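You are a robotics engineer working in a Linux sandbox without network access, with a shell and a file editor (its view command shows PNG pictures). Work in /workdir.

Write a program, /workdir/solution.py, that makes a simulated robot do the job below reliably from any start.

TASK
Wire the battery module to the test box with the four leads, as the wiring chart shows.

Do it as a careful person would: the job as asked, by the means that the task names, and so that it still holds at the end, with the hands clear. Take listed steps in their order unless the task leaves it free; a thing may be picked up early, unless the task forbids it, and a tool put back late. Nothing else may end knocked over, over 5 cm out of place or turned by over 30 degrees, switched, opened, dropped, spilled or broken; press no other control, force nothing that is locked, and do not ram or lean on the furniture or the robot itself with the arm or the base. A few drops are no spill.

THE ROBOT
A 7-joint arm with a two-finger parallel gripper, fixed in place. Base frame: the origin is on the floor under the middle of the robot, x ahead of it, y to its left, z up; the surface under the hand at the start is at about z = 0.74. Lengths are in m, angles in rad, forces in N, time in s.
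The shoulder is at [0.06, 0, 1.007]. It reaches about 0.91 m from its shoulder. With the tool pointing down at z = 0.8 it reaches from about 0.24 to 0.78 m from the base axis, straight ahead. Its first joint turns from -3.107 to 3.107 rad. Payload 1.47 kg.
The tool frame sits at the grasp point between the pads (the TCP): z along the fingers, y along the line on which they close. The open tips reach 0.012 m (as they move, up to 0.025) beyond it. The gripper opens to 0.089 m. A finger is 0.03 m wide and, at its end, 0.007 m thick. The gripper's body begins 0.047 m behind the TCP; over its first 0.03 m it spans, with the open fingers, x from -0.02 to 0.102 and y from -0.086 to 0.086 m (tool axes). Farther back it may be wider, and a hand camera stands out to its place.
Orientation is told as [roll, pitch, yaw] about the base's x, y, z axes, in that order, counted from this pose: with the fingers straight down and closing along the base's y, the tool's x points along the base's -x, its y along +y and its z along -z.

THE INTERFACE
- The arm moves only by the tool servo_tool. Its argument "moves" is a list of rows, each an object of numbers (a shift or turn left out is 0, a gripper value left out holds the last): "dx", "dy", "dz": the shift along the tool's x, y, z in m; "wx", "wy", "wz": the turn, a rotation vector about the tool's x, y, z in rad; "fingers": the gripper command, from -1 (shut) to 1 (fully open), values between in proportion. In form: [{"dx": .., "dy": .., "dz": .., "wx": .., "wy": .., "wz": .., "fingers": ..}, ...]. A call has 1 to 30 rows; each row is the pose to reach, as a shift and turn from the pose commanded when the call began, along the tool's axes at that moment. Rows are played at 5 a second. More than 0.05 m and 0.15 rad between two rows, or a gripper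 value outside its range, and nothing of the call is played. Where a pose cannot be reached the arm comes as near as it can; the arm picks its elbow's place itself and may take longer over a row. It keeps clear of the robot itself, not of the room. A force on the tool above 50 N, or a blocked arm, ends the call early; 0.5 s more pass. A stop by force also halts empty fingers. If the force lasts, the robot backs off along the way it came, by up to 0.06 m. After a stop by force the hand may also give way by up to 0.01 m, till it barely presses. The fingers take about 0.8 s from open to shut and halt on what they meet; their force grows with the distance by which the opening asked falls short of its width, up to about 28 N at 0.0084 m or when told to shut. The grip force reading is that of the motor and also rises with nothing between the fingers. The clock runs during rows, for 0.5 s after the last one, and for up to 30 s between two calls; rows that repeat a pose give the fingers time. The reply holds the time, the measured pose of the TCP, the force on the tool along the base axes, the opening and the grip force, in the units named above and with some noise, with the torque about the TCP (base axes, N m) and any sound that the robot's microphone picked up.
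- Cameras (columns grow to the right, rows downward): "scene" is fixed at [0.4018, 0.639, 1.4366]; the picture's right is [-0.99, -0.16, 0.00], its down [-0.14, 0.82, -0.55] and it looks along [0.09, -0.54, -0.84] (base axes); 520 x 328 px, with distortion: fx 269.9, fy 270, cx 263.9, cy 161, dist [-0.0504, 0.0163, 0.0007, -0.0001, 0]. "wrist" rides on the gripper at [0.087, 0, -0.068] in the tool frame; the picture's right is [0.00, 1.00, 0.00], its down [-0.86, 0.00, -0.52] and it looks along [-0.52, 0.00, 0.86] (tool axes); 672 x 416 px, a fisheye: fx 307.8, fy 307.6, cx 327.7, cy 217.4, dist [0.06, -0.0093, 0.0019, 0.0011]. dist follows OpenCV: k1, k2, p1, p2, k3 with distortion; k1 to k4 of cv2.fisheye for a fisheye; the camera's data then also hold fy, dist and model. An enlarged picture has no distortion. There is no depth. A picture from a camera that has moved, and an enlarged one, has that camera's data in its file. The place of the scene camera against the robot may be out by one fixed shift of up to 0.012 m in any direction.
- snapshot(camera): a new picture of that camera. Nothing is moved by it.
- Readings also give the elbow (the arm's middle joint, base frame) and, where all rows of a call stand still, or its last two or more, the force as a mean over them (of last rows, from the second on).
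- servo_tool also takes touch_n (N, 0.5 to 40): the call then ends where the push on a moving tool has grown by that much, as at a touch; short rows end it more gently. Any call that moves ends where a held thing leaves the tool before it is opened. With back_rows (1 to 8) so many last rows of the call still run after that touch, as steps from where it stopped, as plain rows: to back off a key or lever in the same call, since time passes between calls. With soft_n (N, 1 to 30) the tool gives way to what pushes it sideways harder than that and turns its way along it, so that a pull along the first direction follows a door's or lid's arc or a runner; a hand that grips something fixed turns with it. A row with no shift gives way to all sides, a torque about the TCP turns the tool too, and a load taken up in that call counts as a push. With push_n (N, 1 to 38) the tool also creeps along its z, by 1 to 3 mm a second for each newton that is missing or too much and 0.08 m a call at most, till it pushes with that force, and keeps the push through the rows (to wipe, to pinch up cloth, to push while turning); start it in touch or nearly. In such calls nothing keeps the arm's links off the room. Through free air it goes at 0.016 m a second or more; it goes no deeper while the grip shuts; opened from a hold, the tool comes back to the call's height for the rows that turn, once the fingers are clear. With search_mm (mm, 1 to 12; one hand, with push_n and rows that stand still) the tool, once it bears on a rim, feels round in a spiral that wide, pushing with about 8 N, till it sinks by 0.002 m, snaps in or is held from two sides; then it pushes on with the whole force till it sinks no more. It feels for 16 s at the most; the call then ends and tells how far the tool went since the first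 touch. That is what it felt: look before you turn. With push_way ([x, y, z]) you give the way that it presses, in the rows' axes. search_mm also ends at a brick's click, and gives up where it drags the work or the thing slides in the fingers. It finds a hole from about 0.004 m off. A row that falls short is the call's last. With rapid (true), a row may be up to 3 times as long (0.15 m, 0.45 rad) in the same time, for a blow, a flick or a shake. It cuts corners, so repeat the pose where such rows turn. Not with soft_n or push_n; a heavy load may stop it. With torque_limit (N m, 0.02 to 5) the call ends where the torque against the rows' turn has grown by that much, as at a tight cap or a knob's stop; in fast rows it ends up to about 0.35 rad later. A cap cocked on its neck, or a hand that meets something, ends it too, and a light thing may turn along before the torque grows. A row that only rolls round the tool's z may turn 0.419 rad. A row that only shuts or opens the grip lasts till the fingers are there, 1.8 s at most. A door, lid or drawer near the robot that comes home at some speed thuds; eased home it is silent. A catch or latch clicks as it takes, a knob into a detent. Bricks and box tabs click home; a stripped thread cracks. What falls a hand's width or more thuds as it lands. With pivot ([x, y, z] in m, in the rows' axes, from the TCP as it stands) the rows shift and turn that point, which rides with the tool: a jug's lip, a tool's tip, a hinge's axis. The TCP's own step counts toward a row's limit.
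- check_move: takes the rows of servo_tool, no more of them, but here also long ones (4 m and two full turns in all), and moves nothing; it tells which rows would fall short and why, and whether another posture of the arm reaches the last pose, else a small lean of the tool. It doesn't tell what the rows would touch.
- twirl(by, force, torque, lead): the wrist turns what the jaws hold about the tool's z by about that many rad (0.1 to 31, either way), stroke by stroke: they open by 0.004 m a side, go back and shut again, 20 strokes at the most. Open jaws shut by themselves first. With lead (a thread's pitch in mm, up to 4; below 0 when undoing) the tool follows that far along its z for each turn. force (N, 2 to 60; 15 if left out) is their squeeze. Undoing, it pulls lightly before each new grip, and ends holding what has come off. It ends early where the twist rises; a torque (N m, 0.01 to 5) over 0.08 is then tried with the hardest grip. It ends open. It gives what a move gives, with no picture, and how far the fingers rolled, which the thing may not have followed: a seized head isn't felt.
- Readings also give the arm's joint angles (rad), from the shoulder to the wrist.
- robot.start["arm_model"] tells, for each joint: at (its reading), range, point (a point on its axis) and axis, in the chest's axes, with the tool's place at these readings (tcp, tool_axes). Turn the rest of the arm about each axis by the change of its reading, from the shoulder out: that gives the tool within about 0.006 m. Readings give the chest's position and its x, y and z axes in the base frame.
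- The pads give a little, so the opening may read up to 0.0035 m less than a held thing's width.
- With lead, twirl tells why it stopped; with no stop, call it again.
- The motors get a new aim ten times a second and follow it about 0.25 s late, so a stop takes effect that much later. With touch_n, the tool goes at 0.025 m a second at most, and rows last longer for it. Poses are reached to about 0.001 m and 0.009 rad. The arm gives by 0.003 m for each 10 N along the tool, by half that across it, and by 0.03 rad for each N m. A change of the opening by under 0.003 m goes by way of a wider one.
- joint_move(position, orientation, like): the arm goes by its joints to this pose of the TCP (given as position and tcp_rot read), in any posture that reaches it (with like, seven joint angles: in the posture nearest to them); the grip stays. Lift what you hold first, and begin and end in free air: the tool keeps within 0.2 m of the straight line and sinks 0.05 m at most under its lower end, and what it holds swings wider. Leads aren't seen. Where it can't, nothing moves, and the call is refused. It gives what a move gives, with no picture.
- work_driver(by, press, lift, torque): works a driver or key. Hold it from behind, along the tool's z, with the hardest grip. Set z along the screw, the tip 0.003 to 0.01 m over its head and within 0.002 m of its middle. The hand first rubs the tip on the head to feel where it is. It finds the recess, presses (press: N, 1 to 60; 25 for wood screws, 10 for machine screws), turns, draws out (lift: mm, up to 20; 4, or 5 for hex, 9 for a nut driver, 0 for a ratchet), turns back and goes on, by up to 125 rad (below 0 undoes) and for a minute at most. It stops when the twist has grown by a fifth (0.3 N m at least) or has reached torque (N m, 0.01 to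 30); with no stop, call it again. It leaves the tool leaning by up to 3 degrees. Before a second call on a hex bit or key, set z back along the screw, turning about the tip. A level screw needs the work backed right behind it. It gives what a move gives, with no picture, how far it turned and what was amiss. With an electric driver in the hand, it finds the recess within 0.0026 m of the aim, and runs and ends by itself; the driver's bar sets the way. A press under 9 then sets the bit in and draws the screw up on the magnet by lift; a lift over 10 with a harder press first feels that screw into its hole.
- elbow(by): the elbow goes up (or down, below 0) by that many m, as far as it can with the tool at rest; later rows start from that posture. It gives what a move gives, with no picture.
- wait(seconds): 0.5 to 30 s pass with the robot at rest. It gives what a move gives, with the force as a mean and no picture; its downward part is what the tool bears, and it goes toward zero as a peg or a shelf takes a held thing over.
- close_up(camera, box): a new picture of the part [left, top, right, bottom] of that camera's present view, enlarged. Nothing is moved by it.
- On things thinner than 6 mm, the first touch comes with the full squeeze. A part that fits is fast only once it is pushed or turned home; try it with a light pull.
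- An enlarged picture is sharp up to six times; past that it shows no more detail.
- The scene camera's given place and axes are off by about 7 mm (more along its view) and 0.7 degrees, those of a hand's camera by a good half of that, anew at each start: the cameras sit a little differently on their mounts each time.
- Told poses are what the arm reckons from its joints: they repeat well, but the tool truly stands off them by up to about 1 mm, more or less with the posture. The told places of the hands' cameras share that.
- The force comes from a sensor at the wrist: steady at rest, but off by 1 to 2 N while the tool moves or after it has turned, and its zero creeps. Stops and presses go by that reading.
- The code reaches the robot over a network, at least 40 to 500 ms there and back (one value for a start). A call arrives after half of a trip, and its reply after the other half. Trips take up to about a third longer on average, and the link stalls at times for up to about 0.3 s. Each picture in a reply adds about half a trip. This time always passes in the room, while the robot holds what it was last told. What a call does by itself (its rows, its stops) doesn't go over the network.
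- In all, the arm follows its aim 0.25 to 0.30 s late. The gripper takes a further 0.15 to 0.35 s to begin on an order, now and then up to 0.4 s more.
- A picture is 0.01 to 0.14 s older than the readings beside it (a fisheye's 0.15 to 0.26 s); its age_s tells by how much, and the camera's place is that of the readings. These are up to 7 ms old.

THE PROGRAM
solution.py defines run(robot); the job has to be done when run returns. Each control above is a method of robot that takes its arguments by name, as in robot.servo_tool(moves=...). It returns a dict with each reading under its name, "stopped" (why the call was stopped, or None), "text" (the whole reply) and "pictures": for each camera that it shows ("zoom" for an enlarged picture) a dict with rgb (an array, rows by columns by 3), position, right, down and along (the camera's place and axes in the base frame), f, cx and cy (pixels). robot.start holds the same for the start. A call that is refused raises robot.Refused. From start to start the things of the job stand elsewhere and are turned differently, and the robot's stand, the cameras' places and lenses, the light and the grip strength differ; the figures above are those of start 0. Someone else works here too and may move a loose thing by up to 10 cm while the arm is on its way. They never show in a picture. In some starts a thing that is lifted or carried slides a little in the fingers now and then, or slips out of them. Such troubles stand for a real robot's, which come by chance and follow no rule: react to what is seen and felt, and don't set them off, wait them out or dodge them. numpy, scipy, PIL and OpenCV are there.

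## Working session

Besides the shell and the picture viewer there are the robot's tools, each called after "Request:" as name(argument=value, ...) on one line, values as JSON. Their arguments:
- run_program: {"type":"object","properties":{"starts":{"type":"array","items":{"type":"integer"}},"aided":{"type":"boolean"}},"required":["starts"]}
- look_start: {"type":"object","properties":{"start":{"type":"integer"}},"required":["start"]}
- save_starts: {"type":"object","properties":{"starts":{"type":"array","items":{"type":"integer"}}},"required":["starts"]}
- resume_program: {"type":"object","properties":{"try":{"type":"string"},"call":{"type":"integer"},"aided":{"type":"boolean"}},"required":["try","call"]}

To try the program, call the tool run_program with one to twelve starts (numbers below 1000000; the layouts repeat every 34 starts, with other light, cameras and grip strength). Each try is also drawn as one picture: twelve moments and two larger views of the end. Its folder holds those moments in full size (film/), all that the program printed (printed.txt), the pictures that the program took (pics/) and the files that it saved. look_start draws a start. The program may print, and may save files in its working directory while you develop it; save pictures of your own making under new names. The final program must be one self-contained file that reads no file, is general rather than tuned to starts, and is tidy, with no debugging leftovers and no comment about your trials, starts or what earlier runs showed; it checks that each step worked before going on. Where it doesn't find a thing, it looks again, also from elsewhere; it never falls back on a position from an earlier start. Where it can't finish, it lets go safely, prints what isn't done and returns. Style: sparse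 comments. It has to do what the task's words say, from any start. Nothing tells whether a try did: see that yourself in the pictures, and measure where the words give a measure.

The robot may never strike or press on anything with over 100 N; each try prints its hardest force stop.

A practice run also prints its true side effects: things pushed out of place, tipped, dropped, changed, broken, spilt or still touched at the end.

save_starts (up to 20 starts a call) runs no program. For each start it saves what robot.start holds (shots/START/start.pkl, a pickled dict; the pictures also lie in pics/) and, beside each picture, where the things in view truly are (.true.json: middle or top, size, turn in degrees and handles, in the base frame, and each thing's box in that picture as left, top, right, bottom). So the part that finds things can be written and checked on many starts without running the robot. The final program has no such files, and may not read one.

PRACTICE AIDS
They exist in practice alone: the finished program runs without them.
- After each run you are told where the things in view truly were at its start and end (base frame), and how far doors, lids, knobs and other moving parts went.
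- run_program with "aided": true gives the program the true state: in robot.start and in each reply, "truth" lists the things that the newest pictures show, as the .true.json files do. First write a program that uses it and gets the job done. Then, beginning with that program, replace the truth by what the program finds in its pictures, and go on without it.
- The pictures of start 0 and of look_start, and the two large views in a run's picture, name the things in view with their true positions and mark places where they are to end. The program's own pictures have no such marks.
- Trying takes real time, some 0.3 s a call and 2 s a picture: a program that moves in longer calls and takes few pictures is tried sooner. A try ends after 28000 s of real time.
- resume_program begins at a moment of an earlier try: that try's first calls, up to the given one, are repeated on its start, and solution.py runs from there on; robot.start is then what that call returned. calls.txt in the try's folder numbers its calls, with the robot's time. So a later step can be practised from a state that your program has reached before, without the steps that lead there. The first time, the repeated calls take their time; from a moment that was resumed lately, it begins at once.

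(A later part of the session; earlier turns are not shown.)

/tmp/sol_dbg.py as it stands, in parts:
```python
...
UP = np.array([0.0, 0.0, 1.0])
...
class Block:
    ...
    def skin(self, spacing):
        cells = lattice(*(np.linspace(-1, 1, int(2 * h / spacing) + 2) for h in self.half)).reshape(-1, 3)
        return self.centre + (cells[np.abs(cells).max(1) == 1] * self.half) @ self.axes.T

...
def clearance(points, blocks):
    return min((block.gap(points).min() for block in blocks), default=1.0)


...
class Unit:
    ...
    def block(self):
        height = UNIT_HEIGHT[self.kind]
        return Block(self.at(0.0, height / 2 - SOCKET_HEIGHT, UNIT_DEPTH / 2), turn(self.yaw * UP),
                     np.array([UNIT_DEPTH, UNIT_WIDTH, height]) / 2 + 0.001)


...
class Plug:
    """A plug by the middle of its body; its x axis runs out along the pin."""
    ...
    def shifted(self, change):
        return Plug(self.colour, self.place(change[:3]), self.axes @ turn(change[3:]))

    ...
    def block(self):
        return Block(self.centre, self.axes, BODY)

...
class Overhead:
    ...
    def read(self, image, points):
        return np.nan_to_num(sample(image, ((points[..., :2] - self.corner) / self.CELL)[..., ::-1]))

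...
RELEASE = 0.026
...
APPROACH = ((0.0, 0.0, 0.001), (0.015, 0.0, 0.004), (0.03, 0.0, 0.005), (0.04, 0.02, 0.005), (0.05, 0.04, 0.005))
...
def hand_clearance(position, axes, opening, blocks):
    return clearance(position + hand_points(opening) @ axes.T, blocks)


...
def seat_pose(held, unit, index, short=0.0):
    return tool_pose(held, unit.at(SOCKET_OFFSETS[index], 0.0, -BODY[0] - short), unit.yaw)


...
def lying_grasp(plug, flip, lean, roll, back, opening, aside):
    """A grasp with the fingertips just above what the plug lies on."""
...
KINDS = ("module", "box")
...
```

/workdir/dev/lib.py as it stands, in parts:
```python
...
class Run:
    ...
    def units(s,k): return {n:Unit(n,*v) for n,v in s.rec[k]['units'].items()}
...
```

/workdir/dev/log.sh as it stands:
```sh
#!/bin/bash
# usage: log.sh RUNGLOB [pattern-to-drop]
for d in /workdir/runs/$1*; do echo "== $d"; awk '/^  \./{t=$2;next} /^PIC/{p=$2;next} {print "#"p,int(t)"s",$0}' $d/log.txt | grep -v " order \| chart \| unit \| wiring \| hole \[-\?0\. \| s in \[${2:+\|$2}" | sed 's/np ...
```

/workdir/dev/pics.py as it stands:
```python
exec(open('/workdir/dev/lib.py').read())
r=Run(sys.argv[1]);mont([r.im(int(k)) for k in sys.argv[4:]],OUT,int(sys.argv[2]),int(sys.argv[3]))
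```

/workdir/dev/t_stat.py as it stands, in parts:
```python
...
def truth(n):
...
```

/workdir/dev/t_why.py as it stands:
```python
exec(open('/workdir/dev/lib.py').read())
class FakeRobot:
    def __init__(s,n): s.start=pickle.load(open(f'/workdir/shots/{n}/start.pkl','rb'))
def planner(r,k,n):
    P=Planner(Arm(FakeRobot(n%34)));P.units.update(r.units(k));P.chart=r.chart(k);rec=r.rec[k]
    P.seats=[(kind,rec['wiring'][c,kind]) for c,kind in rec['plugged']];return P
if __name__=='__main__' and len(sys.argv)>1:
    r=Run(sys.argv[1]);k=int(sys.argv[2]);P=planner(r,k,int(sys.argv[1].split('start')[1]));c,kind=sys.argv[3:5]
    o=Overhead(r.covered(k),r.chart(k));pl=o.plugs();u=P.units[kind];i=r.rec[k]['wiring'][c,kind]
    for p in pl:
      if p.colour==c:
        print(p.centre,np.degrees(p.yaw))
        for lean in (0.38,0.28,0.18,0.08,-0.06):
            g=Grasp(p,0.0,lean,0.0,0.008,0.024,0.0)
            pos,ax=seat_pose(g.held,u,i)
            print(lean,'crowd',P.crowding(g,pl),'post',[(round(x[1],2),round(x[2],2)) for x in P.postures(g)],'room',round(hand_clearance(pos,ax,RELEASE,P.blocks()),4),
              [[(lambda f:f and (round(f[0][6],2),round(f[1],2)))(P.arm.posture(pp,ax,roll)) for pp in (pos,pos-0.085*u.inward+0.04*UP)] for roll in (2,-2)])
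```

```bash
cd /workdir; W=140 dev/log.sh 019_start84 " scan\| in \[\| trace \| hole \| grasp \| mount \| held \| pushed \| check " | cut -c1-130 | head -120
```

```text
== /workdir/runs/019_start84
#11 62s CHOICE black module [.6037 .3211 .7468] (.0,.18,.0,.008,.024,.0) .4628 True
#13 134s CHOICE black box [.5926 .2771] (.0,.18,.0,.008,.024,.0) .0854 True
#15 169s lay (array([.4785,.3038,.7465 ]),(1.1656),(-.4445))
#16 192s CHOICE black box [.5113 .2946 .747] (pi,-.06,.0,.008,.024,.0) 1.09 False
#17 214s lay (array([.4785,.3038,.7465 ]),(1.1656),(-.5640))
#18 238s CHOICE black box [.4878 .3018 .7474] (pi,-.06,.0,.008,.024,.0) 1.09 False
#19 260s lay (array([.4785,.3038,.7465 ]),(1.1656),(-.5764))
#20 279s CHOICE black box [.4783 .3045] (pi,-.06,.0,.008,.024,.0) 1.09 False
#21 301s lay (array([.4785,.3038,.7465 ]),(1.1656),(-.5780))
#22 313s CHOICE red module [.7079 .3574] (.0,.18,.0,.008,.024,.0) .2383 True
#26 369s TROUBLE the socket for the red lead is not in sight
#28 396s panel module [-.012 .001 .26] .9252
#29 414s panel module [.001 .0005 .01] .9207
#30 414s CHOICE red box [.4802 -.1205] (.0,.18,.0,.008,.024,.0) .0699 True
#32 464s CHOICE red module [.7103 .4019] (.0,.18,.0,.008,.024,.0) .5466 True
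#33 474s TROUBLE the red plug is not where it was seen
#34 483s CHOICE red module [.583 .2882] (.0,.18,.0,.008,.024,.0) .6025 True
#36 554s CHOICE blue box [.6655 -.4484] (.0,.18,.0,.008,.024,.0) .0111 True
#38 612s CHOICE blue module [.6506 -.4892] (.0,.18,.0,.008,.024,.0) .0111 True
#40 680s CHOICE yellow box [.6754 -.3979] (.0,.18,.0,.008,.024,.0) .1444 True
#42 714s LANE yellow [.5461 -.4719] [-.7567 .6538 0.]
#44 801s CHOICE yellow module [.4551 -.4111] (.0,.18,.0,.008,.024,.0) .4912 True
#46 872s CHOICE black box [.4971 .3117] (pi,-.06,.0,.008,.024,.0) 1.09 False
#47 896s lay (array([.5040,.3535,.7465 ]),(1.2117),(-.5800))
#48 922s CHOICE black box [.5085 .3467 .7469] (.0,.18,-.15,.004,.024,.0) 1.06 True
#51 974s panel box [-.0005 -.001 0.] .9312
#52 974s CHOICE black box [.4711 .325 .7472] (.0,-.06,-.15,.008,.024,.0) .6939 True
#55 1032s panel box [-.001 -.001 0.] .9326
#56 1032s CHOICE black box [.4812 .351 .7469] (.0,.08,.0,.008,.024,.0) .3511 True
#59 1085s panel box [-.001 -.001 0.] .9289
#60 1085s CHOICE black box [.4803 .3567 .7468] (.0,.18,.0,.008,.024,.0) .2777 True
#63 1137s panel box [-.001 -.001 0.] .9286
#64 1137s CHOICE black box [.479 .3548 .747] (.0,.18,.0,.008,.024,.0) .2839 True
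#67 1195s panel box [-.001 -.001 0.] .9239
#68 1195s CHOICE black box [.4376 .3432] (.0,.18,.0,.008,.024,.0) .2583 True
#71 1253s panel box [-.001 -.001 0.] .9174
#72 1253s CHOICE black box [.4789 .3692 .7475] (.0,.18,.0,.008,.024,.0) .3548 True
#75 1320s panel box [-.001 -.001 0.] .9209
#76 1320s CHOICE black box [.4779 .3489 .7467] (.0,.18,.0,.008,.024,.0) .1867 True
#79 1391s panel box [-.001 -.001 0.] .9211
#80 1391s CHOICE black box [.4809 .3512 .7468] (.0,.18,.0,.008,.024,.0) .146 True
#83 1460s panel box [-.001 -.001 0.] .9223
#84 1460s CHOICE black box [.4884 .3574] (.0,.18,.0,.008,.024,.0) .2023 True
#85 1489s TROUBLE the black plug was missed
#86 1492s CHOICE black box [.4669 .3645] (.0,.18,.0,.008,.024,.0) .2597 True
#89 1557s panel box [-.0015 -.001 0.] .92
#90 1557s CHOICE black box [.4801 .3499] (.0,.18,.0,.008,.024,.0) .1608 True
#93 1619s panel box [-.001 -.001 0.] .9201
#94 1619s CHOICE black box [.478 .353 .7466] (.0,.18,.0,.008,.024,.0) .1234 True
#97 1686s panel box [-.001 -.001 0.] .915
#98 1686s CHOICE black box [.4814 .3486 .7466] (.0,.18,.0,.008,.024,.0) .0872 True
#101 1752s panel box [-.001 -.001 0.] .9222
#102 1752s CHOICE black box [.4789 .3491 .7466] (.0,.18,.0,.008,.024,.0) .1125 True
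#105 1817s panel box [-.001 -.001 0.] .9211
#106 1817s CHOICE black box [.4784 .3511 .7466] (.0,.18,.0,.008,.024,.0) .1131 True
#109 1885s panel box [-.001 -.001 0.] .9137
#110 1885s CHOICE black box [.4786 .3537 .7466] (.0,.18,.0,.008,.024,.0) .1423 True
#113 1951s panel box [-.001 -.001 0.] .9188
#114 1951s CHOICE black box [.4789 .3501 .7469] (.0,.18,.0,.008,.024,.0) .102 True
#117 2018s panel box [-.001 -.001 0.] .9153
#118 2018s CHOICE black box [.4797 .3504] (.0,.18,.0,.008,.024,.0) .0999 True
#121 2087s panel box [-.001 -.001 0.] .9225
#122 2087s CHOICE black box [.4817 .3464] (.0,.18,.0,.008,.024,.0) .0981 True
#125 2157s panel box [-.001 -.001 0.] .9163
#126 2157s CHOICE black box [.4819 .3514] (.0,.18,.0,.008,.024,.0) .1218 True
#128 2183s TROUBLE the black plug is not where it was seen
#137 2250s panel module [-.022 .103 -.45] .4218
#138 2271s panel module [.124 -.004 -.51] .4401
#139 2303s panel module [-.023 .095 -.35] .4579
#140 2338s panel module [.124 -.004 -.51] .4371
#141 2338s UNPLUG black module
#141 2377s TROUBLE the black plug was missed
```

View /workdir/runs/019_start84/film.png

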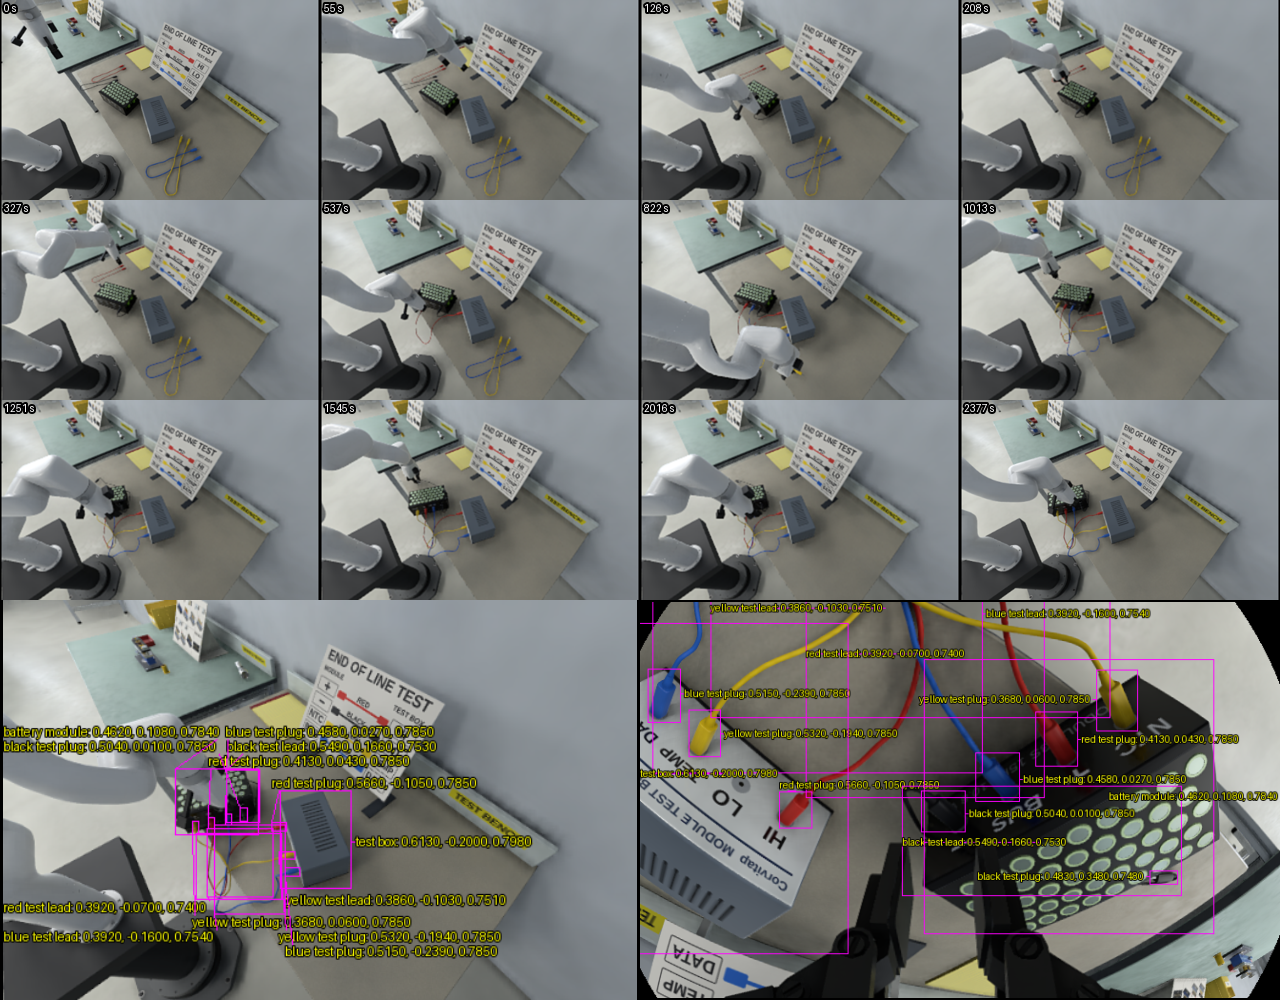

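```bash
cd /workdir; for d in runs/019_*; do echo $d $(stat -c %y $d/solution.py | cut -c12-19) $(stat -c %y $d/log.txt | cut -c12-19) $(stat -c %y $d/film | cut -c12-19); done; awk '/^PIC 11$/{f=1} /^PIC 16$/{f=0} f' runs/019_start84/log.txt | cut -c1-170 | sed 's/0\.\([0-9]\)/.\1/g' | head -70; python3 dev/pics.py 019_start84 3 330 11 12 13 14 15 16
```

```text
runs/019_start100 11:54:43 12:22:27 12:22:56
runs/019_start69 11:54:16 12:12:39 12:13:07
runs/019_start70 11:54:16 17:24:42 17:26:01
runs/019_start76 11:54:42 12:17:55 12:18:22
runs/019_start82 11:55:09 12:16:22 12:16:48
runs/019_start84 11:54:42 13:05:06 13:06:31
runs/019_start88 11:55:05 12:30:10 12:30:54
runs/019_start89 11:55:10 12:19:48 12:20:17
runs/019_start94 11:55:09 12:14:15 12:14:43
runs/019_start96 11:54:16 12:10:35 12:10:54
runs/019_start97 11:54:40 12:16:57 12:17:24
runs/019_start98 11:54:15 12:25:02 12:25:38
PIC 11
scan red[.709 .403] -3 t4.8 q1.00; red[.707 .359] -3 t4.8 q1.00; black[.604 .321] -18 t4.3 q.85; black[.591 .279] -19 t4.4 q.98;
CHOICE black module [.6037 .3211 .7468] (.0, .18, .0, .008, .024, .0) .4628 True
  . 69.1 [.568 .3329 .9061] [.004, -.178, -.307] F [-.1, .3, .3] w .0029 q [.049 -.201 .932 -2.098]   
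  . 7.6 [.5682 .3321 .9062] [-.007, -.183, -.307] F [.1, .1, .1] w .024 q [.045 -.211 .942 -2.091]   
  . 74.6 [.5798 .3286 .8366] [-.007, -.183, -.307] F [-.2, .0, -.1] w .024 q [.04 -.239 .798 -2.072]   
PIC 12
scan black[.606 .319] -17 t4.8 q1.00; black[.593 .277] -19 t4.7 q1.00;
grasp [.6058 .3193 .7465] -17.13 free .7446 [.0261 -.0097 .9996] 1 ((.0, .18, .0, .008, .024, .0), .51, True)
  . 79 [.5813 .3266 .8372] [.005, -.178, -.3] F [-.1, -.2, .2] w .024 q [.047 -.229 .784 -2.093]   
  . 82.2 [.5908 .3246 .7879] [.005, -.178, -.299] F [.4, -.2, -.2] w .024 q [.012 -.222 .691 -2.098]   
  . 84.9 [.5933 .322 .7685] [.005, -.178, -.3] F [.1, .0, .0] w .024 q [.009 -.23 .654 -2.094]   
  . 86.9 [.5933 .322 .7685] [.005, -.178, -.3] F [.0, -.1, .0] w .0128 q [.009 -.23 .654 -2.094]   
  . 88.5 [.58 .3268 .8466] [.003, -.178, -.3] F [-.1, -.1, -.8] w .0128 q [.04 -.218 .803 -2.1]   
  . 96.1 [.5748 .2125 .8776] [.005, -.18, -2.205] F [-.1, .2, -.4] w .0128 q [-.304 .054 1.19 -.567]   
  . 104.4 [.543 .0393 .8769] [-.002, -.18, 2.084] F [.0, -.1, .0] w .0128 q [-.667 .379 1.026 .826]   
  . 112 [.4111 -.0233 .8765] [-.003, -.173, .265] F [1.0, -.2, -.4] w .0128 q [-.497 -.236 .623 2.958]   
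  . 116 [.4302 -.0181 .8084] [.0, -.178, .257] F [-.1, .0, .0] w .0128 q [-.586 -.01 .326 2.806]   
PIC 13
held black [-.0086 0. .0239] .0128 change [-.0011 .0012 .0003 -.0174 -.0316 .0012] .7976 [.8]
hole [-0. .0002 -.0001] tip [0. 0. 0.]
  . 118.1 [.4409 -.016 .8071] [.004, -.147, .262] F [-.2, -.1, -.1] w .0128 q [-.585 .042 .372 2.777]   
  . 119.4 [.4432 -.0166 .8071] [.004, -.147, .262] F [-.3, .3, .1] w .0128 q [-.586 .054 .374 2.766]   
  . 122.4 [.4569 -.0117 .8074] [.0, -.143, .262] F [1.0, -.2, -.6] w .0128 q [-.574 .103 .386 2.749] stopped in row 11: the force on the tool changed by as mu
in [.0043 -.0006 0.] False
  . 124.3 [.4615 -.011 .8075] [.005, -.122, .262] F [-17.9, -2.8, 8.1] w .0128 q [-.571 .126 .424 2.737]  snap 
pushed 18 {} [-.0004 -0. -.0001] True
  . 125.5 [.4613 -.0108 .8073] [.002, -.128, .26] F [-5.3, -2.1, -3.5] w .0128 q [-.569 .115 .41 2.749]   
  . 126.8 [.4612 -.0108 .8072] [.0, -.133, .26] F [-3.8, -1.9, -3.1] w .0128 q [-.569 .115 .403 2.749]   
  . 128 [.4611 -.0109 .8072] [.0, -.136, .262] F [-4.1, -.8, -2.0] w .0128 q [-.569 .119 .4 2.742]   
  . 129.2 [.4611 -.0109 .8071] [.0, -.138, .261] F [-2.5, -.5, -4.4] w .0128 q [-.569 .117 .396 2.744]   
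  . 132 [.4611 -.0109 .8072] [.0, -.136, .262] F [-.1, .1, .1] w .0259 q [-.569 .117 .4 2.744]   
  . 133.5 [.4592 -.0117 .829] [-.003, -.147, .264] F [.0, -.7, -.3] w .0259 q [-.567 .003 .454 2.824]   
  . 134.8 [.4485 -.0145 .9043] [-.003, -.148, .262] F [.1, -.1, -.1] w .0259 q [-.489 -.161 .723 2.95]   
CHOICE black box [.5926 .2771 .7465] (.0, .18, .0, .008, .024, .0) .08545 True
  . 141.7 [.557 .2894 .9059] [-.002, -.18, -.326] F [.3, .0, .0] w .0259 q [.031 -.199 .881 -2.122]   
  . 143.3 [.557 .2893 .9062] [-.002, -.18, -.328] F [.3, .3, .2] w .024 q [.031 -.199 .881 -2.122]   
  . 147.3 [.5691 .2854 .8372] [-.002, -.18, -.328] F [-.3, .3, .4] w .024 q [-.016 -.202 .724 -2.119]   
PIC 14
scan black[.558 .233] 110 t4.0 q.84;
grasp [.5577 .2331 .7465] 11.3 free .7454 [-.0056 -.0318 .9995] .8507 ((3.141592653589793, .18, .0, -.002, .024, .0), 1.5800000429153442, False)
  . 15.7 [.5566 .2889 .9059] [-.002, -.181, -.328] F [-.3, -.2, .0] w .024 q [.009 -.19 .878 -2.128]   
  . 152.7 [.5489 .2572 .9062] [.005, -.183, -1.215] F [.1, .2, .1] w .024 q [.009 -.209 1.065 -1.272]   
  . 153.7 [.5462 .2624 .9055] [-.002, -.176, -1.22] F [-.2, .0, -.1] w .024 q [.012 -.201 1.075 -1.262]   
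PIC 15
scan black[.558 .233] 110 t4.4 q.96;
grasp [.5578 .2333 .7465] 11.2 free .743 [-.0391 -.0121 .9992] .9625 ((3.141592653589793, .18, .0, -.002, .024, .0), 1.5800000429153442, False)
  . 156.5 [.5472 .2632 .906] [-.002, -.175, -1.22] F [-.2, .0, .2] w .024 q [.012 -.201 1.077 -1.262]   
  . 162.5 [.5543 .2415 .7886] [-.002, -.176, -1.22] F [.1, .0, -.2] w .024 q [-.002 -.244 .791 -1.237]   
  . 165.3 [.5559 .2411 .7676] [.0, -.175, -1.22] F [.4, -.4, .3] w .024 q [-.005 -.253 .747 -1.227]   
  . 167.5 [.5559 .2412 .7677] [-.007, -.179, -1.218] F [.0, -.1, .5] w .0128 q [-.005 -.253 .761 -1.227]   
  . 169.3 [.5503 .253 .8469] [-.003, -.178, -1.218] F [.0, -.3, -.4] w .0128 q [.024 -.23 .935 -1.243]   
lay (array([.47856403, .30380736, .7465    ]), np.float64(1.165637704097385), np.float64(-.4445543769202398))
  . 172.8 [.5213 .2765 .8448] [.014, -.197, -1.597] F [4.0, -2.7, -1.0] w .0131 q [-.007 -.195 1.009 -.831] stopped in row 8: the force on the tool changed by as
  . 174.4 [.5187 .2804 .8468] [.0, -.192, -1.62] F [1.0, -.4, .0] w .0128 q [0. -.178 1.03 -.815] stopped in row 3: the force on the tool changed by as much as 
  . 176 [.5171 .2818 .8453] [.002, -.192, -1.682] F [3.5, -2.7, -1.2] w .0128 q [-.003 -.166 1.038 -.757] stopped in row 3: the force on the tool changed by as m
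  . 177.6 [.5126 .2851 .8458] [-.002, -.196, -1.702] F [1.2, -.7, -.6] w .0128 q [0. -.164 1.051 -.731] stopped in row 3: the force on the tool changed by as mu
TROUBLE a lead was held up on the way
  . 18.1 [.5102 .2904 .8258] [.004, -.051, -1.683] F [1.9, -1.7, .5] w .0128 q [.038 -.077 .843 -.822] stopped in row 3: the force on the tool changed by as m
  . 181.9 [.5093 .2939 .8247] [.009, -.03, -1.679] F [2.9, -3.8, .3] w .0128 q [.047 -.066 .815 -.827] stopped in row 3: the force on the tool changed by as mu
  . 183.8 [.5091 .2957 .8263] [.01, -.014, -1.675] F [3.4, -4.4, .1] w .0128 q [.056 -.056 .803 -.84] stopped in row 4: the force on the tool changed by as muc
  . 187.4 [.5093 .2974 .7716] [.013, -.018, -1.674] F [2.1, -2.5, 1.1] w .0128 q [.052 -.075 .677 -.824] stopped in row 12: the force on the tool changed by as 
  . 189.4 [.5079 .2985 .7714] [.005, -.012, -1.677] F [-.3, .2, .2] w .0262 q [.058 -.065 .681 -.826]   
  . 19.8 [.5075 .2981 .7912] [.007, -.012, -1.677] F [.0, .0, -.5] w .0259 q [.063 -.063 .723 -.829]   
  . 192.4 [.5066 .2996 .9044] [.005, -.012, -1.677] F [-.2, -.2, .1] w .0259 q [.086 -.044 .997 -.84]   
```

View /workdir/dev/img/o.png

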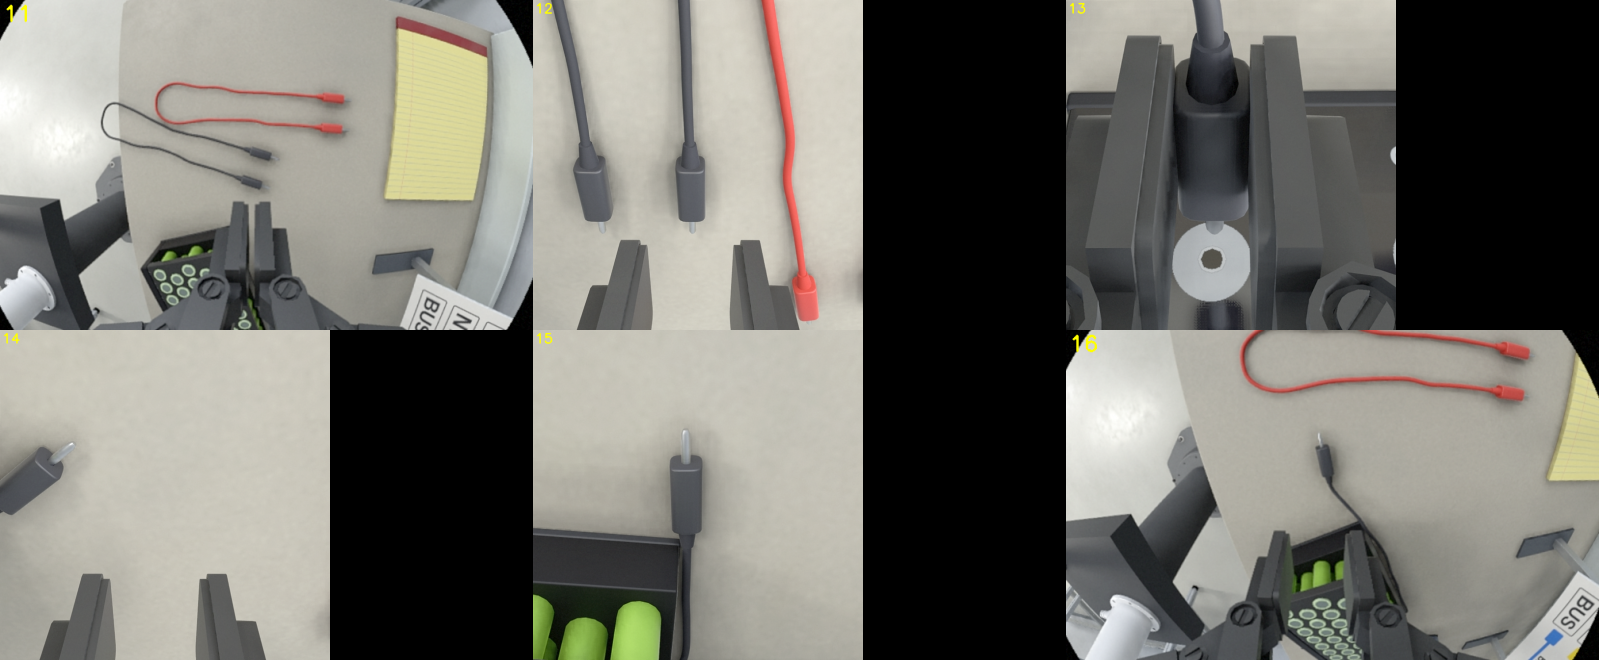

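```bash
cd /workdir; sed -i 's/grep -v " order/grep -v "^#[0-9]* [0-9]*s held \\| order/' dev/log.sh; W=140 dev/log.sh 019_start70 " scan\| in \[\| trace \| hole \| grasp \| mount \| pushed \| check \| LANE \| panel " | sed 's/(.0,.18,.0,.008,.024,.0)/std/' | cut -c1-110 | head -100; cd runs/019_start70/pics; ls -l --time-style=+%H:%M *.png | awk '{print $6}' | uniq -c | awk '{s+=$1; printf "%s:%d ", $2, s}'
```

```text
== /workdir/runs/019_start70
#11 59s CHOICE red module [.7086 .3485 .7469] std 0 True
#14 168s CHOICE red box [.4451 .3072 .7467] std 1 False
#15 202s lay None
#16 243s CHOICE red box [.4283 .302 .7467] std 1 False
#17 271s lay None
#18 312s CHOICE red box [.4274 .3005 .747] std 1.024 False
#19 341s lay None
#20 382s CHOICE red box [.4291 .3008 .7469] std 1.064 False
#23 457s lay None
#24 497s CHOICE black module [.6713 .1909 .7466] (pi,-.06,.0,.008,.024,.0) 1.096 False
#25 522s lay (array([.5730,.3210,.7465 ]),(.5106),(.0512))
#26 540s CHOICE black module [.652 .3217] std .2111 True
#29 661s CHOICE black box [.4003 .3516 .749] (.0,.08,.0,.008,.024,.0) .1 True
#31 734s CHOICE blue box [.7629 -.3339 .7469] (.0,.18,-.15,.008,.024,.0) .7671 True
#34 854s CHOICE blue module [.4 -.4012] std .0111 True
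#36 916s CHOICE yellow box [.6883 -.4196 .7467] std .5492 True
#38 993s CHOICE yellow module [.6879 -.3736] (.0,.18,.15,.004,.024,.0) 1.097 True
#41 1083s CHOICE red box [.4276 .3001] (pi,-.06,.0,.008,.024,.0) 1.09 False
#42 1117s lay None
#43 1158s CHOICE red box [.4288 .3012] (pi,-.06,.0,.008,.024,.0) 1.09 False
#44 1189s lay None
#45 1229s CHOICE red box [.4284 .3016] (pi,-.06,.0,.008,.024,.0) 1.09 False
#46 1270s lay None
#47 1310s CHOICE red box [.4288 .3002] (pi,-.06,.0,.008,.024,.0) 1.09 False
#48 1342s lay None
#49 1383s CHOICE red box [.4281 .3004] (pi,-.06,.0,.008,.024,.0) 1.09 False
#50 1417s lay None
#51 1457s CHOICE red box [.4297 .3005] (pi,-.06,.0,.008,.024,.0) 1.09 False
#52 1490s lay None
#53 1530s CHOICE red box [.4288 .3] (pi,-.06,.0,.008,.024,.0) 1.09 False
#54 1565s lay None
#55 1605s CHOICE red box [.4291 .3007] (pi,-.06,.0,.008,.024,.0) 1.09 False
#56 1636s lay None
#57 1677s CHOICE red box [.4281 .2996] (pi,-.06,.0,.008,.024,.0) 1.09 False
#58 1709s lay None
#59 1750s CHOICE red box [.4294 .3007] (pi,-.06,.0,.008,.024,.0) 1.09 False
#60 1783s lay None
#61 1824s CHOICE red box [.4292 .3001 .7467] (pi,-.06,.0,.008,.024,.0) 1.09 False
#62 1857s lay None
#63 1897s CHOICE red box [.4295 .3003] (pi,-.06,.0,.008,.024,.0) 1.09 False
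#64 1930s lay None
#65 1971s CHOICE red box [.4275 .299 .7466] (pi,-.06,.0,.008,.024,.0) 1.09 False
#66 2002s lay None
#67 2043s CHOICE red box [.43 .3006] (pi,-.06,.0,.008,.024,.0) 1.09 False
#68 2082s lay None
#69 2123s CHOICE red box [.4293 .3008] (pi,-.06,.0,.008,.024,.0) 1.09 False
#70 2153s lay None
#71 2194s CHOICE red box [.4282 .3003] (pi,-.06,.0,.008,.024,.0) 1.09 False
#72 2225s lay None
#73 2266s CHOICE red box [.4288 .3] (pi,-.06,.0,.008,.024,.0) 1.09 False
#74 2297s lay None
#75 2338s CHOICE red box [.4299 .3006] (pi,-.06,.0,.008,.024,.0) 1.09 False
#76 2368s lay None
#77 2408s CHOICE red box [.4301 .3012] (pi,-.06,.0,.008,.024,.0) 1.09 False
#78 2440s lay None
#79 2480s CHOICE red box [.427 .2985 .7469] (pi,-.06,.0,.008,.024,.0) 1.09 False
#80 2510s lay None
#81 2551s CHOICE red box [.4291 .3002] (pi,-.06,.0,.008,.024,.0) 1.09 False
#82 2582s lay None
#83 2622s CHOICE red box [.4295 .3012] (pi,-.06,.0,.008,.024,.0) 1.09 False
#84 2654s lay None
#85 2694s CHOICE red box [.4283 .3004] (pi,-.06,.0,.008,.024,.0) 1.09 False
#86 2726s lay None
#87 2767s CHOICE red box [.4284 .2999 .7467] (pi,-.06,.0,.008,.024,.0) 1.09 False
#88 2800s lay None
00:00:92 
```

View /workdir/runs/019_start70/film.png

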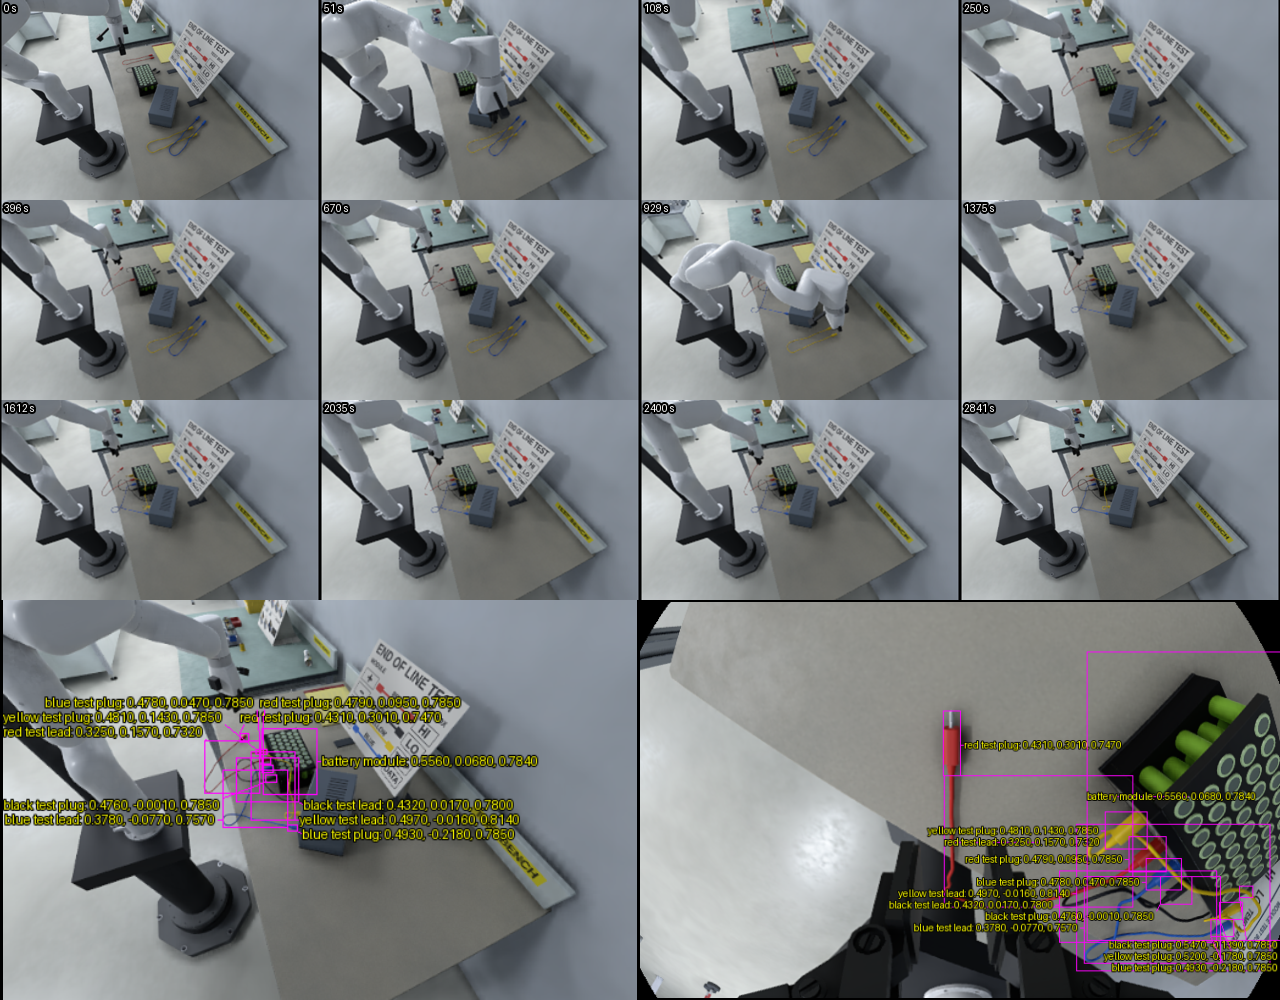

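```bash
cd /workdir; cat > dev/t_room.py <<'E'
exec(open('/workdir/dev/t_stat.py').read().split("def one")[0])
def layout(n):
    P,pl,T=truth(n)
    if len(P.units)<2:
        for d in sorted(glob.glob('/workdir/runs/0*_start*')):
            if int(d.split('start')[1])%34==n and os.path.exists(d+'/records.pkl'):
                try:
                    r=Run(d);U=r.units(11)
                    if len(U)==2: P.units.update(U)
                except Exception: pass
    return P
if __name__=='__main__':
  held=lying_grasp(Plug('red',[0.5,0,0.7465],np.eye(3)),0.0,0.18,0.0,0.008,0.024,0.0).held
  for n in range(34):
    P=layout(n)
    if len(P.units)<2: print(n,'?');continue
    out=''
    for kind,i in (('module',3),('box',0),('box',1)):
        u=P.units[kind];o=[P.units[k].block() for k in KINDS if k!=kind];rows=[]
        for roll in (0,0.2,-0.2,0.35,-0.35):
            pos,ax=seat_pose(held.shifted([0,0,0,roll,0,0]),u,i)
            rows.append([hand_clearance(pos-b*u.inward+up*UP,ax,RELEASE if b==0 else 0.014,o) for b,up,_ in APPROACH])
        rows=np.array(rows)*1000
        if rows[0].min()<12: out+=f' {kind}{i} {rows[0].round().astype(int)} best {rows[rows.min(1).argmax()].round().astype(int)}'
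    m,b=P.units['module'],P.units['box']
    print(n,f'{np.degrees(m.yaw):.0f} {np.degrees(b.yaw):.0f} gap {1000*clearance(m.block().skin(0.005),[b.block()]):.0f}',out)
E
python3 dev/t_room.py
```

```text
0 ?
1 2 -15 gap 37  box0 [ 9  9 11 26 37] best [35 34 34 40 40]
2 -2 -35 gap 29  box0 [-2 -2 -2  2  2] best [8 6 4 5 2]
3 ?
4 ?
5 12 -3 gap 16  box0 [12 26 38 54 64] best [34 43 51 57 65]
6 ?
7 8 1 gap 39 
8 20 -23 gap 54  box0 [ 9  9  8 21 28] best [31 26 25 30 31]
9 0 16 gap 17 
10 ?
11 ?
12 ?
13 ?
14 8 -7 gap 51 
15 8 -27 gap 43  box0 [ 9  7 -2  8 11] best [27 23 15 18 13]
16 15 -21 gap 54  box0 [11  9  8 17 19] best [36 31 24 28 23]
17 ?
18 ?
19 24 7 gap 32  module3 [ 1  5  6 13 32] best [23 29 30 39 48]
20 8 -14 gap 32  box0 [ 9 12 15 29 39] best [28 34 36 41 42]
21 30 -2 gap 49  module3 [ 3 -5 -8  2 11] best [23 18 11 17 21]
22 15 -17 gap 49 
23 ?
24 3 -15 gap 50 
25 ?
26 20 -20 gap 48 
27 ?
28 1 -9 gap 14  module3 [ 9 25 39 50 64] best [21 35 47 59 67]
29 35 -16 gap 38  box0 [-2  3  6 19 28] best [17 22 25 27 29]
30 14 10 gap 28  module3 [ 4  9  9 12 29] best [26 31 32 38 49]
31 ?
32 1 15 gap 19 
33 18 -19 gap 46  box0 [ 9  8  5 17 24] best [28 23 21 26 26]
```

```bash
cd /workdir; for s in 69 76 82 88 89 94 96 97 98 100; do W=140 dev/log.sh 019_start$s " scan\| in \[\| trace \| hole \| grasp \| mount \| pushed \| check \| LANE \| panel [a-z]* \[-\?0\.\(00[0-9]*\)\? \|CHOICE.*True" | sed 's/(.0,.18,.0,.008,.024,.0)/std/; s/\/workdir\/runs\///' | cut -c1-110; done
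```

```text
== 019_start69
#15 176s CHOICE black module [.6882 .1512 .7468] (pi,-.06,.15,.008,.024,.0) 1.581 False
#16 205s lay (array([.5739,.2975,.7465 ]),(.4782),(.0487))
== 019_start76
== 019_start82
#22 437s CHOICE blue box [.8028 -.349 .7474] (.0,.5,.0,.004,.024,.0) 1.564 False
#23 470s lay (array([ .5016,-.4285, .7465 ]),(-.1070),(1.8596))
== 019_start88
#24 426s lay (array([ .4771,-.4552, .7465 ]),(-.1619),(2.3424))
#33 602s CHOICE blue module [.5259 .1775] (.0,-.55,.0,.004,.024,.0) 1.985 False
#36 667s lay (array([ .4769,-.4302, .7465 ]),(-.1339),(-.5621))
#43 795s FETCH yellow pinch [.6086 -.4156 .7433] -.0735 (.0,.0,.0,.0,.024,.0) .4646
#45 931s TROUBLE the yellow plug is not where it was seen
#58 1107s UNPLUG yellow module
== 019_start89
#30 607s TROUBLE the yellow lead can't be reached
#34 646s FETCH yellow pinch [.7498 -.0056 .8051] -1.551 (pi,.0,.0,.0,.024,.0) 1.412
== 019_start94
== 019_start96
#27 515s TROUBLE stopped in row 5: the held thing left the tool; the commanded pose is now the measured one
== 019_start97
#14 150s TROUBLE the black plug is not where it was seen
#15 162s CHOICE black box [.6257 .1768] (pi,-.06,.0,.008,.024,.0) 1.09 False
#16 171s TROUBLE the black plug is not where it was seen
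#20 211s TROUBLE the black plug is not where it was seen
#28 249s UNPLUG black module
== 019_start98
#14 152s TROUBLE the red plug is not where it was seen
#18 251s TROUBLE there is no room to take the black plug
#22 282s FETCH black pinch [.4537 .0927 .7425] 1.033 (.0,.0,.0,.0,.024,.0) .5387
#22 309s TROUBLE a lead was held up on the way
#25 375s TROUBLE the black plug was missed
#30 424s TROUBLE the hand met something
#45 645s CHOICE blue box [.724 -.5212 .7474] (.0,.5,.0,.004,.024,.0) 1.564 False
#47 695s lay (array([ .4247,-.4970, .7465 ]),(-.5637),(-1.2774))
== 019_start100
#20 260s FETCH red pinch [.5598 .4944 .7425] -.0484 (.0,.0,.0,.0,.024,.0) .4624
#30 617s FETCH blue pinch [.6908 -.3084 .7425] -.551 (pi,.0,.0,.0,.024,.0) .3833
#37 861s TROUBLE the yellow plug is not where it was seen
#40 932s TROUBLE the yellow plug is not where it was seen
```

```bash
cd /workdir; W=120 dev/log.sh 019_start98 " scan\| in \[\| trace \| hole \| grasp \| mount \| pushed \| check " | sed 's/(.0,.18,.0,.008,.024,.0)/std/' | head -22; grep -n "stopped" runs/019_start98/log.txt | awk '$3>250 && $3<430' | sed 's/0\.\([0-9]\)/.\1/g; s/ q \[.*//' | cut -c1-110; python3 dev/pics.py 019_start98 3 330 15 17 19 22 23 24
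```

```text
== /workdir/runs/019_start98
#11 76s CHOICE red module [.6664 .309] std .3606 True
#13 142s CHOICE red box [.6844 .3412] std .5009 True
#14 152s TROUBLE the red plug is not where it was seen
#15 162s CHOICE red box [.5953 .2944] std .0111 True
#17 235s CHOICE black module [.6384 .2222] (.0,.08,-.15,.004,.02,.002) 1.375 True
#18 251s TROUBLE there is no room to take the black plug
#22 282s FETCH black pinch [.4537 .0927 .7425] 1.033 (.0,.0,.0,.0,.024,.0) .5387
#22 301s LANE black [.5518 .3526] [-.6459 -.7634 -0.]
#22 309s TROUBLE a lead was held up on the way
#24 342s CHOICE black module [.5892 .2276 .7476] (.0,.18,.0,.012,.02,.002) .5311 True
#25 375s TROUBLE the black plug was missed
#29 400s CHOICE black module [.5901 .2285] std .3431 True
#30 424s TROUBLE the hand met something
#31 434s panel module [-.003 .022 -.13] .948
#32 452s panel module [-.0005 -.001 -.005] .9835
#34 462s panel box [-.001 0. 0.] .825
#39 495s CHOICE black module [.5899 .2283] (.0,-.06,-.15,.008,.02,.002) .94 True
#40 525s LANE black [.5767 .3025] [-.9833 -.1821 -0.]
#45 645s CHOICE blue box [.724 -.5212 .7474] (.0,.5,.0,.004,.024,.0) 1.564 False
#47 695s lay (array([ .4247,-.4970, .7465 ]),(-.5637),(-1.2774))
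#48 718s CHOICE blue box [.4114 -.5104] std .0409 True
154:  . 299.3 [.4537 .0922 .7652] [.002, .0, 1.035] F [-.5, -.1, .5] w .0241
158:  . 307.6 [.4342 .1436 .7999] [-.007, .005, 1.149] F [2.2, -4.1, -.3] w .0033
159:  . 309.5 [.4339 .1473 .8005] [.0, -.005, 1.162] F [3.3, -6.0, .1] w .0033
165:  . 317.3 [.4304 .145 .8227] [.002, .009, 1.169] F [3.1, -5.8, -1.7] w .0033
166:  . 32.2 [.4317 .1439 .7822] [.0, .007, 1.166] F [2.8, -5.5, 1.1] w .0033
189:  . 371.2 [.5766 .2234 .7905] [-.019, -.182, .271] F [.0, .1, -.1] w .0237
218:  . 424.9 [.5757 .2238 .7909] [-.005, -.177, .279] F [-.7, .4, .2] w .0237
```

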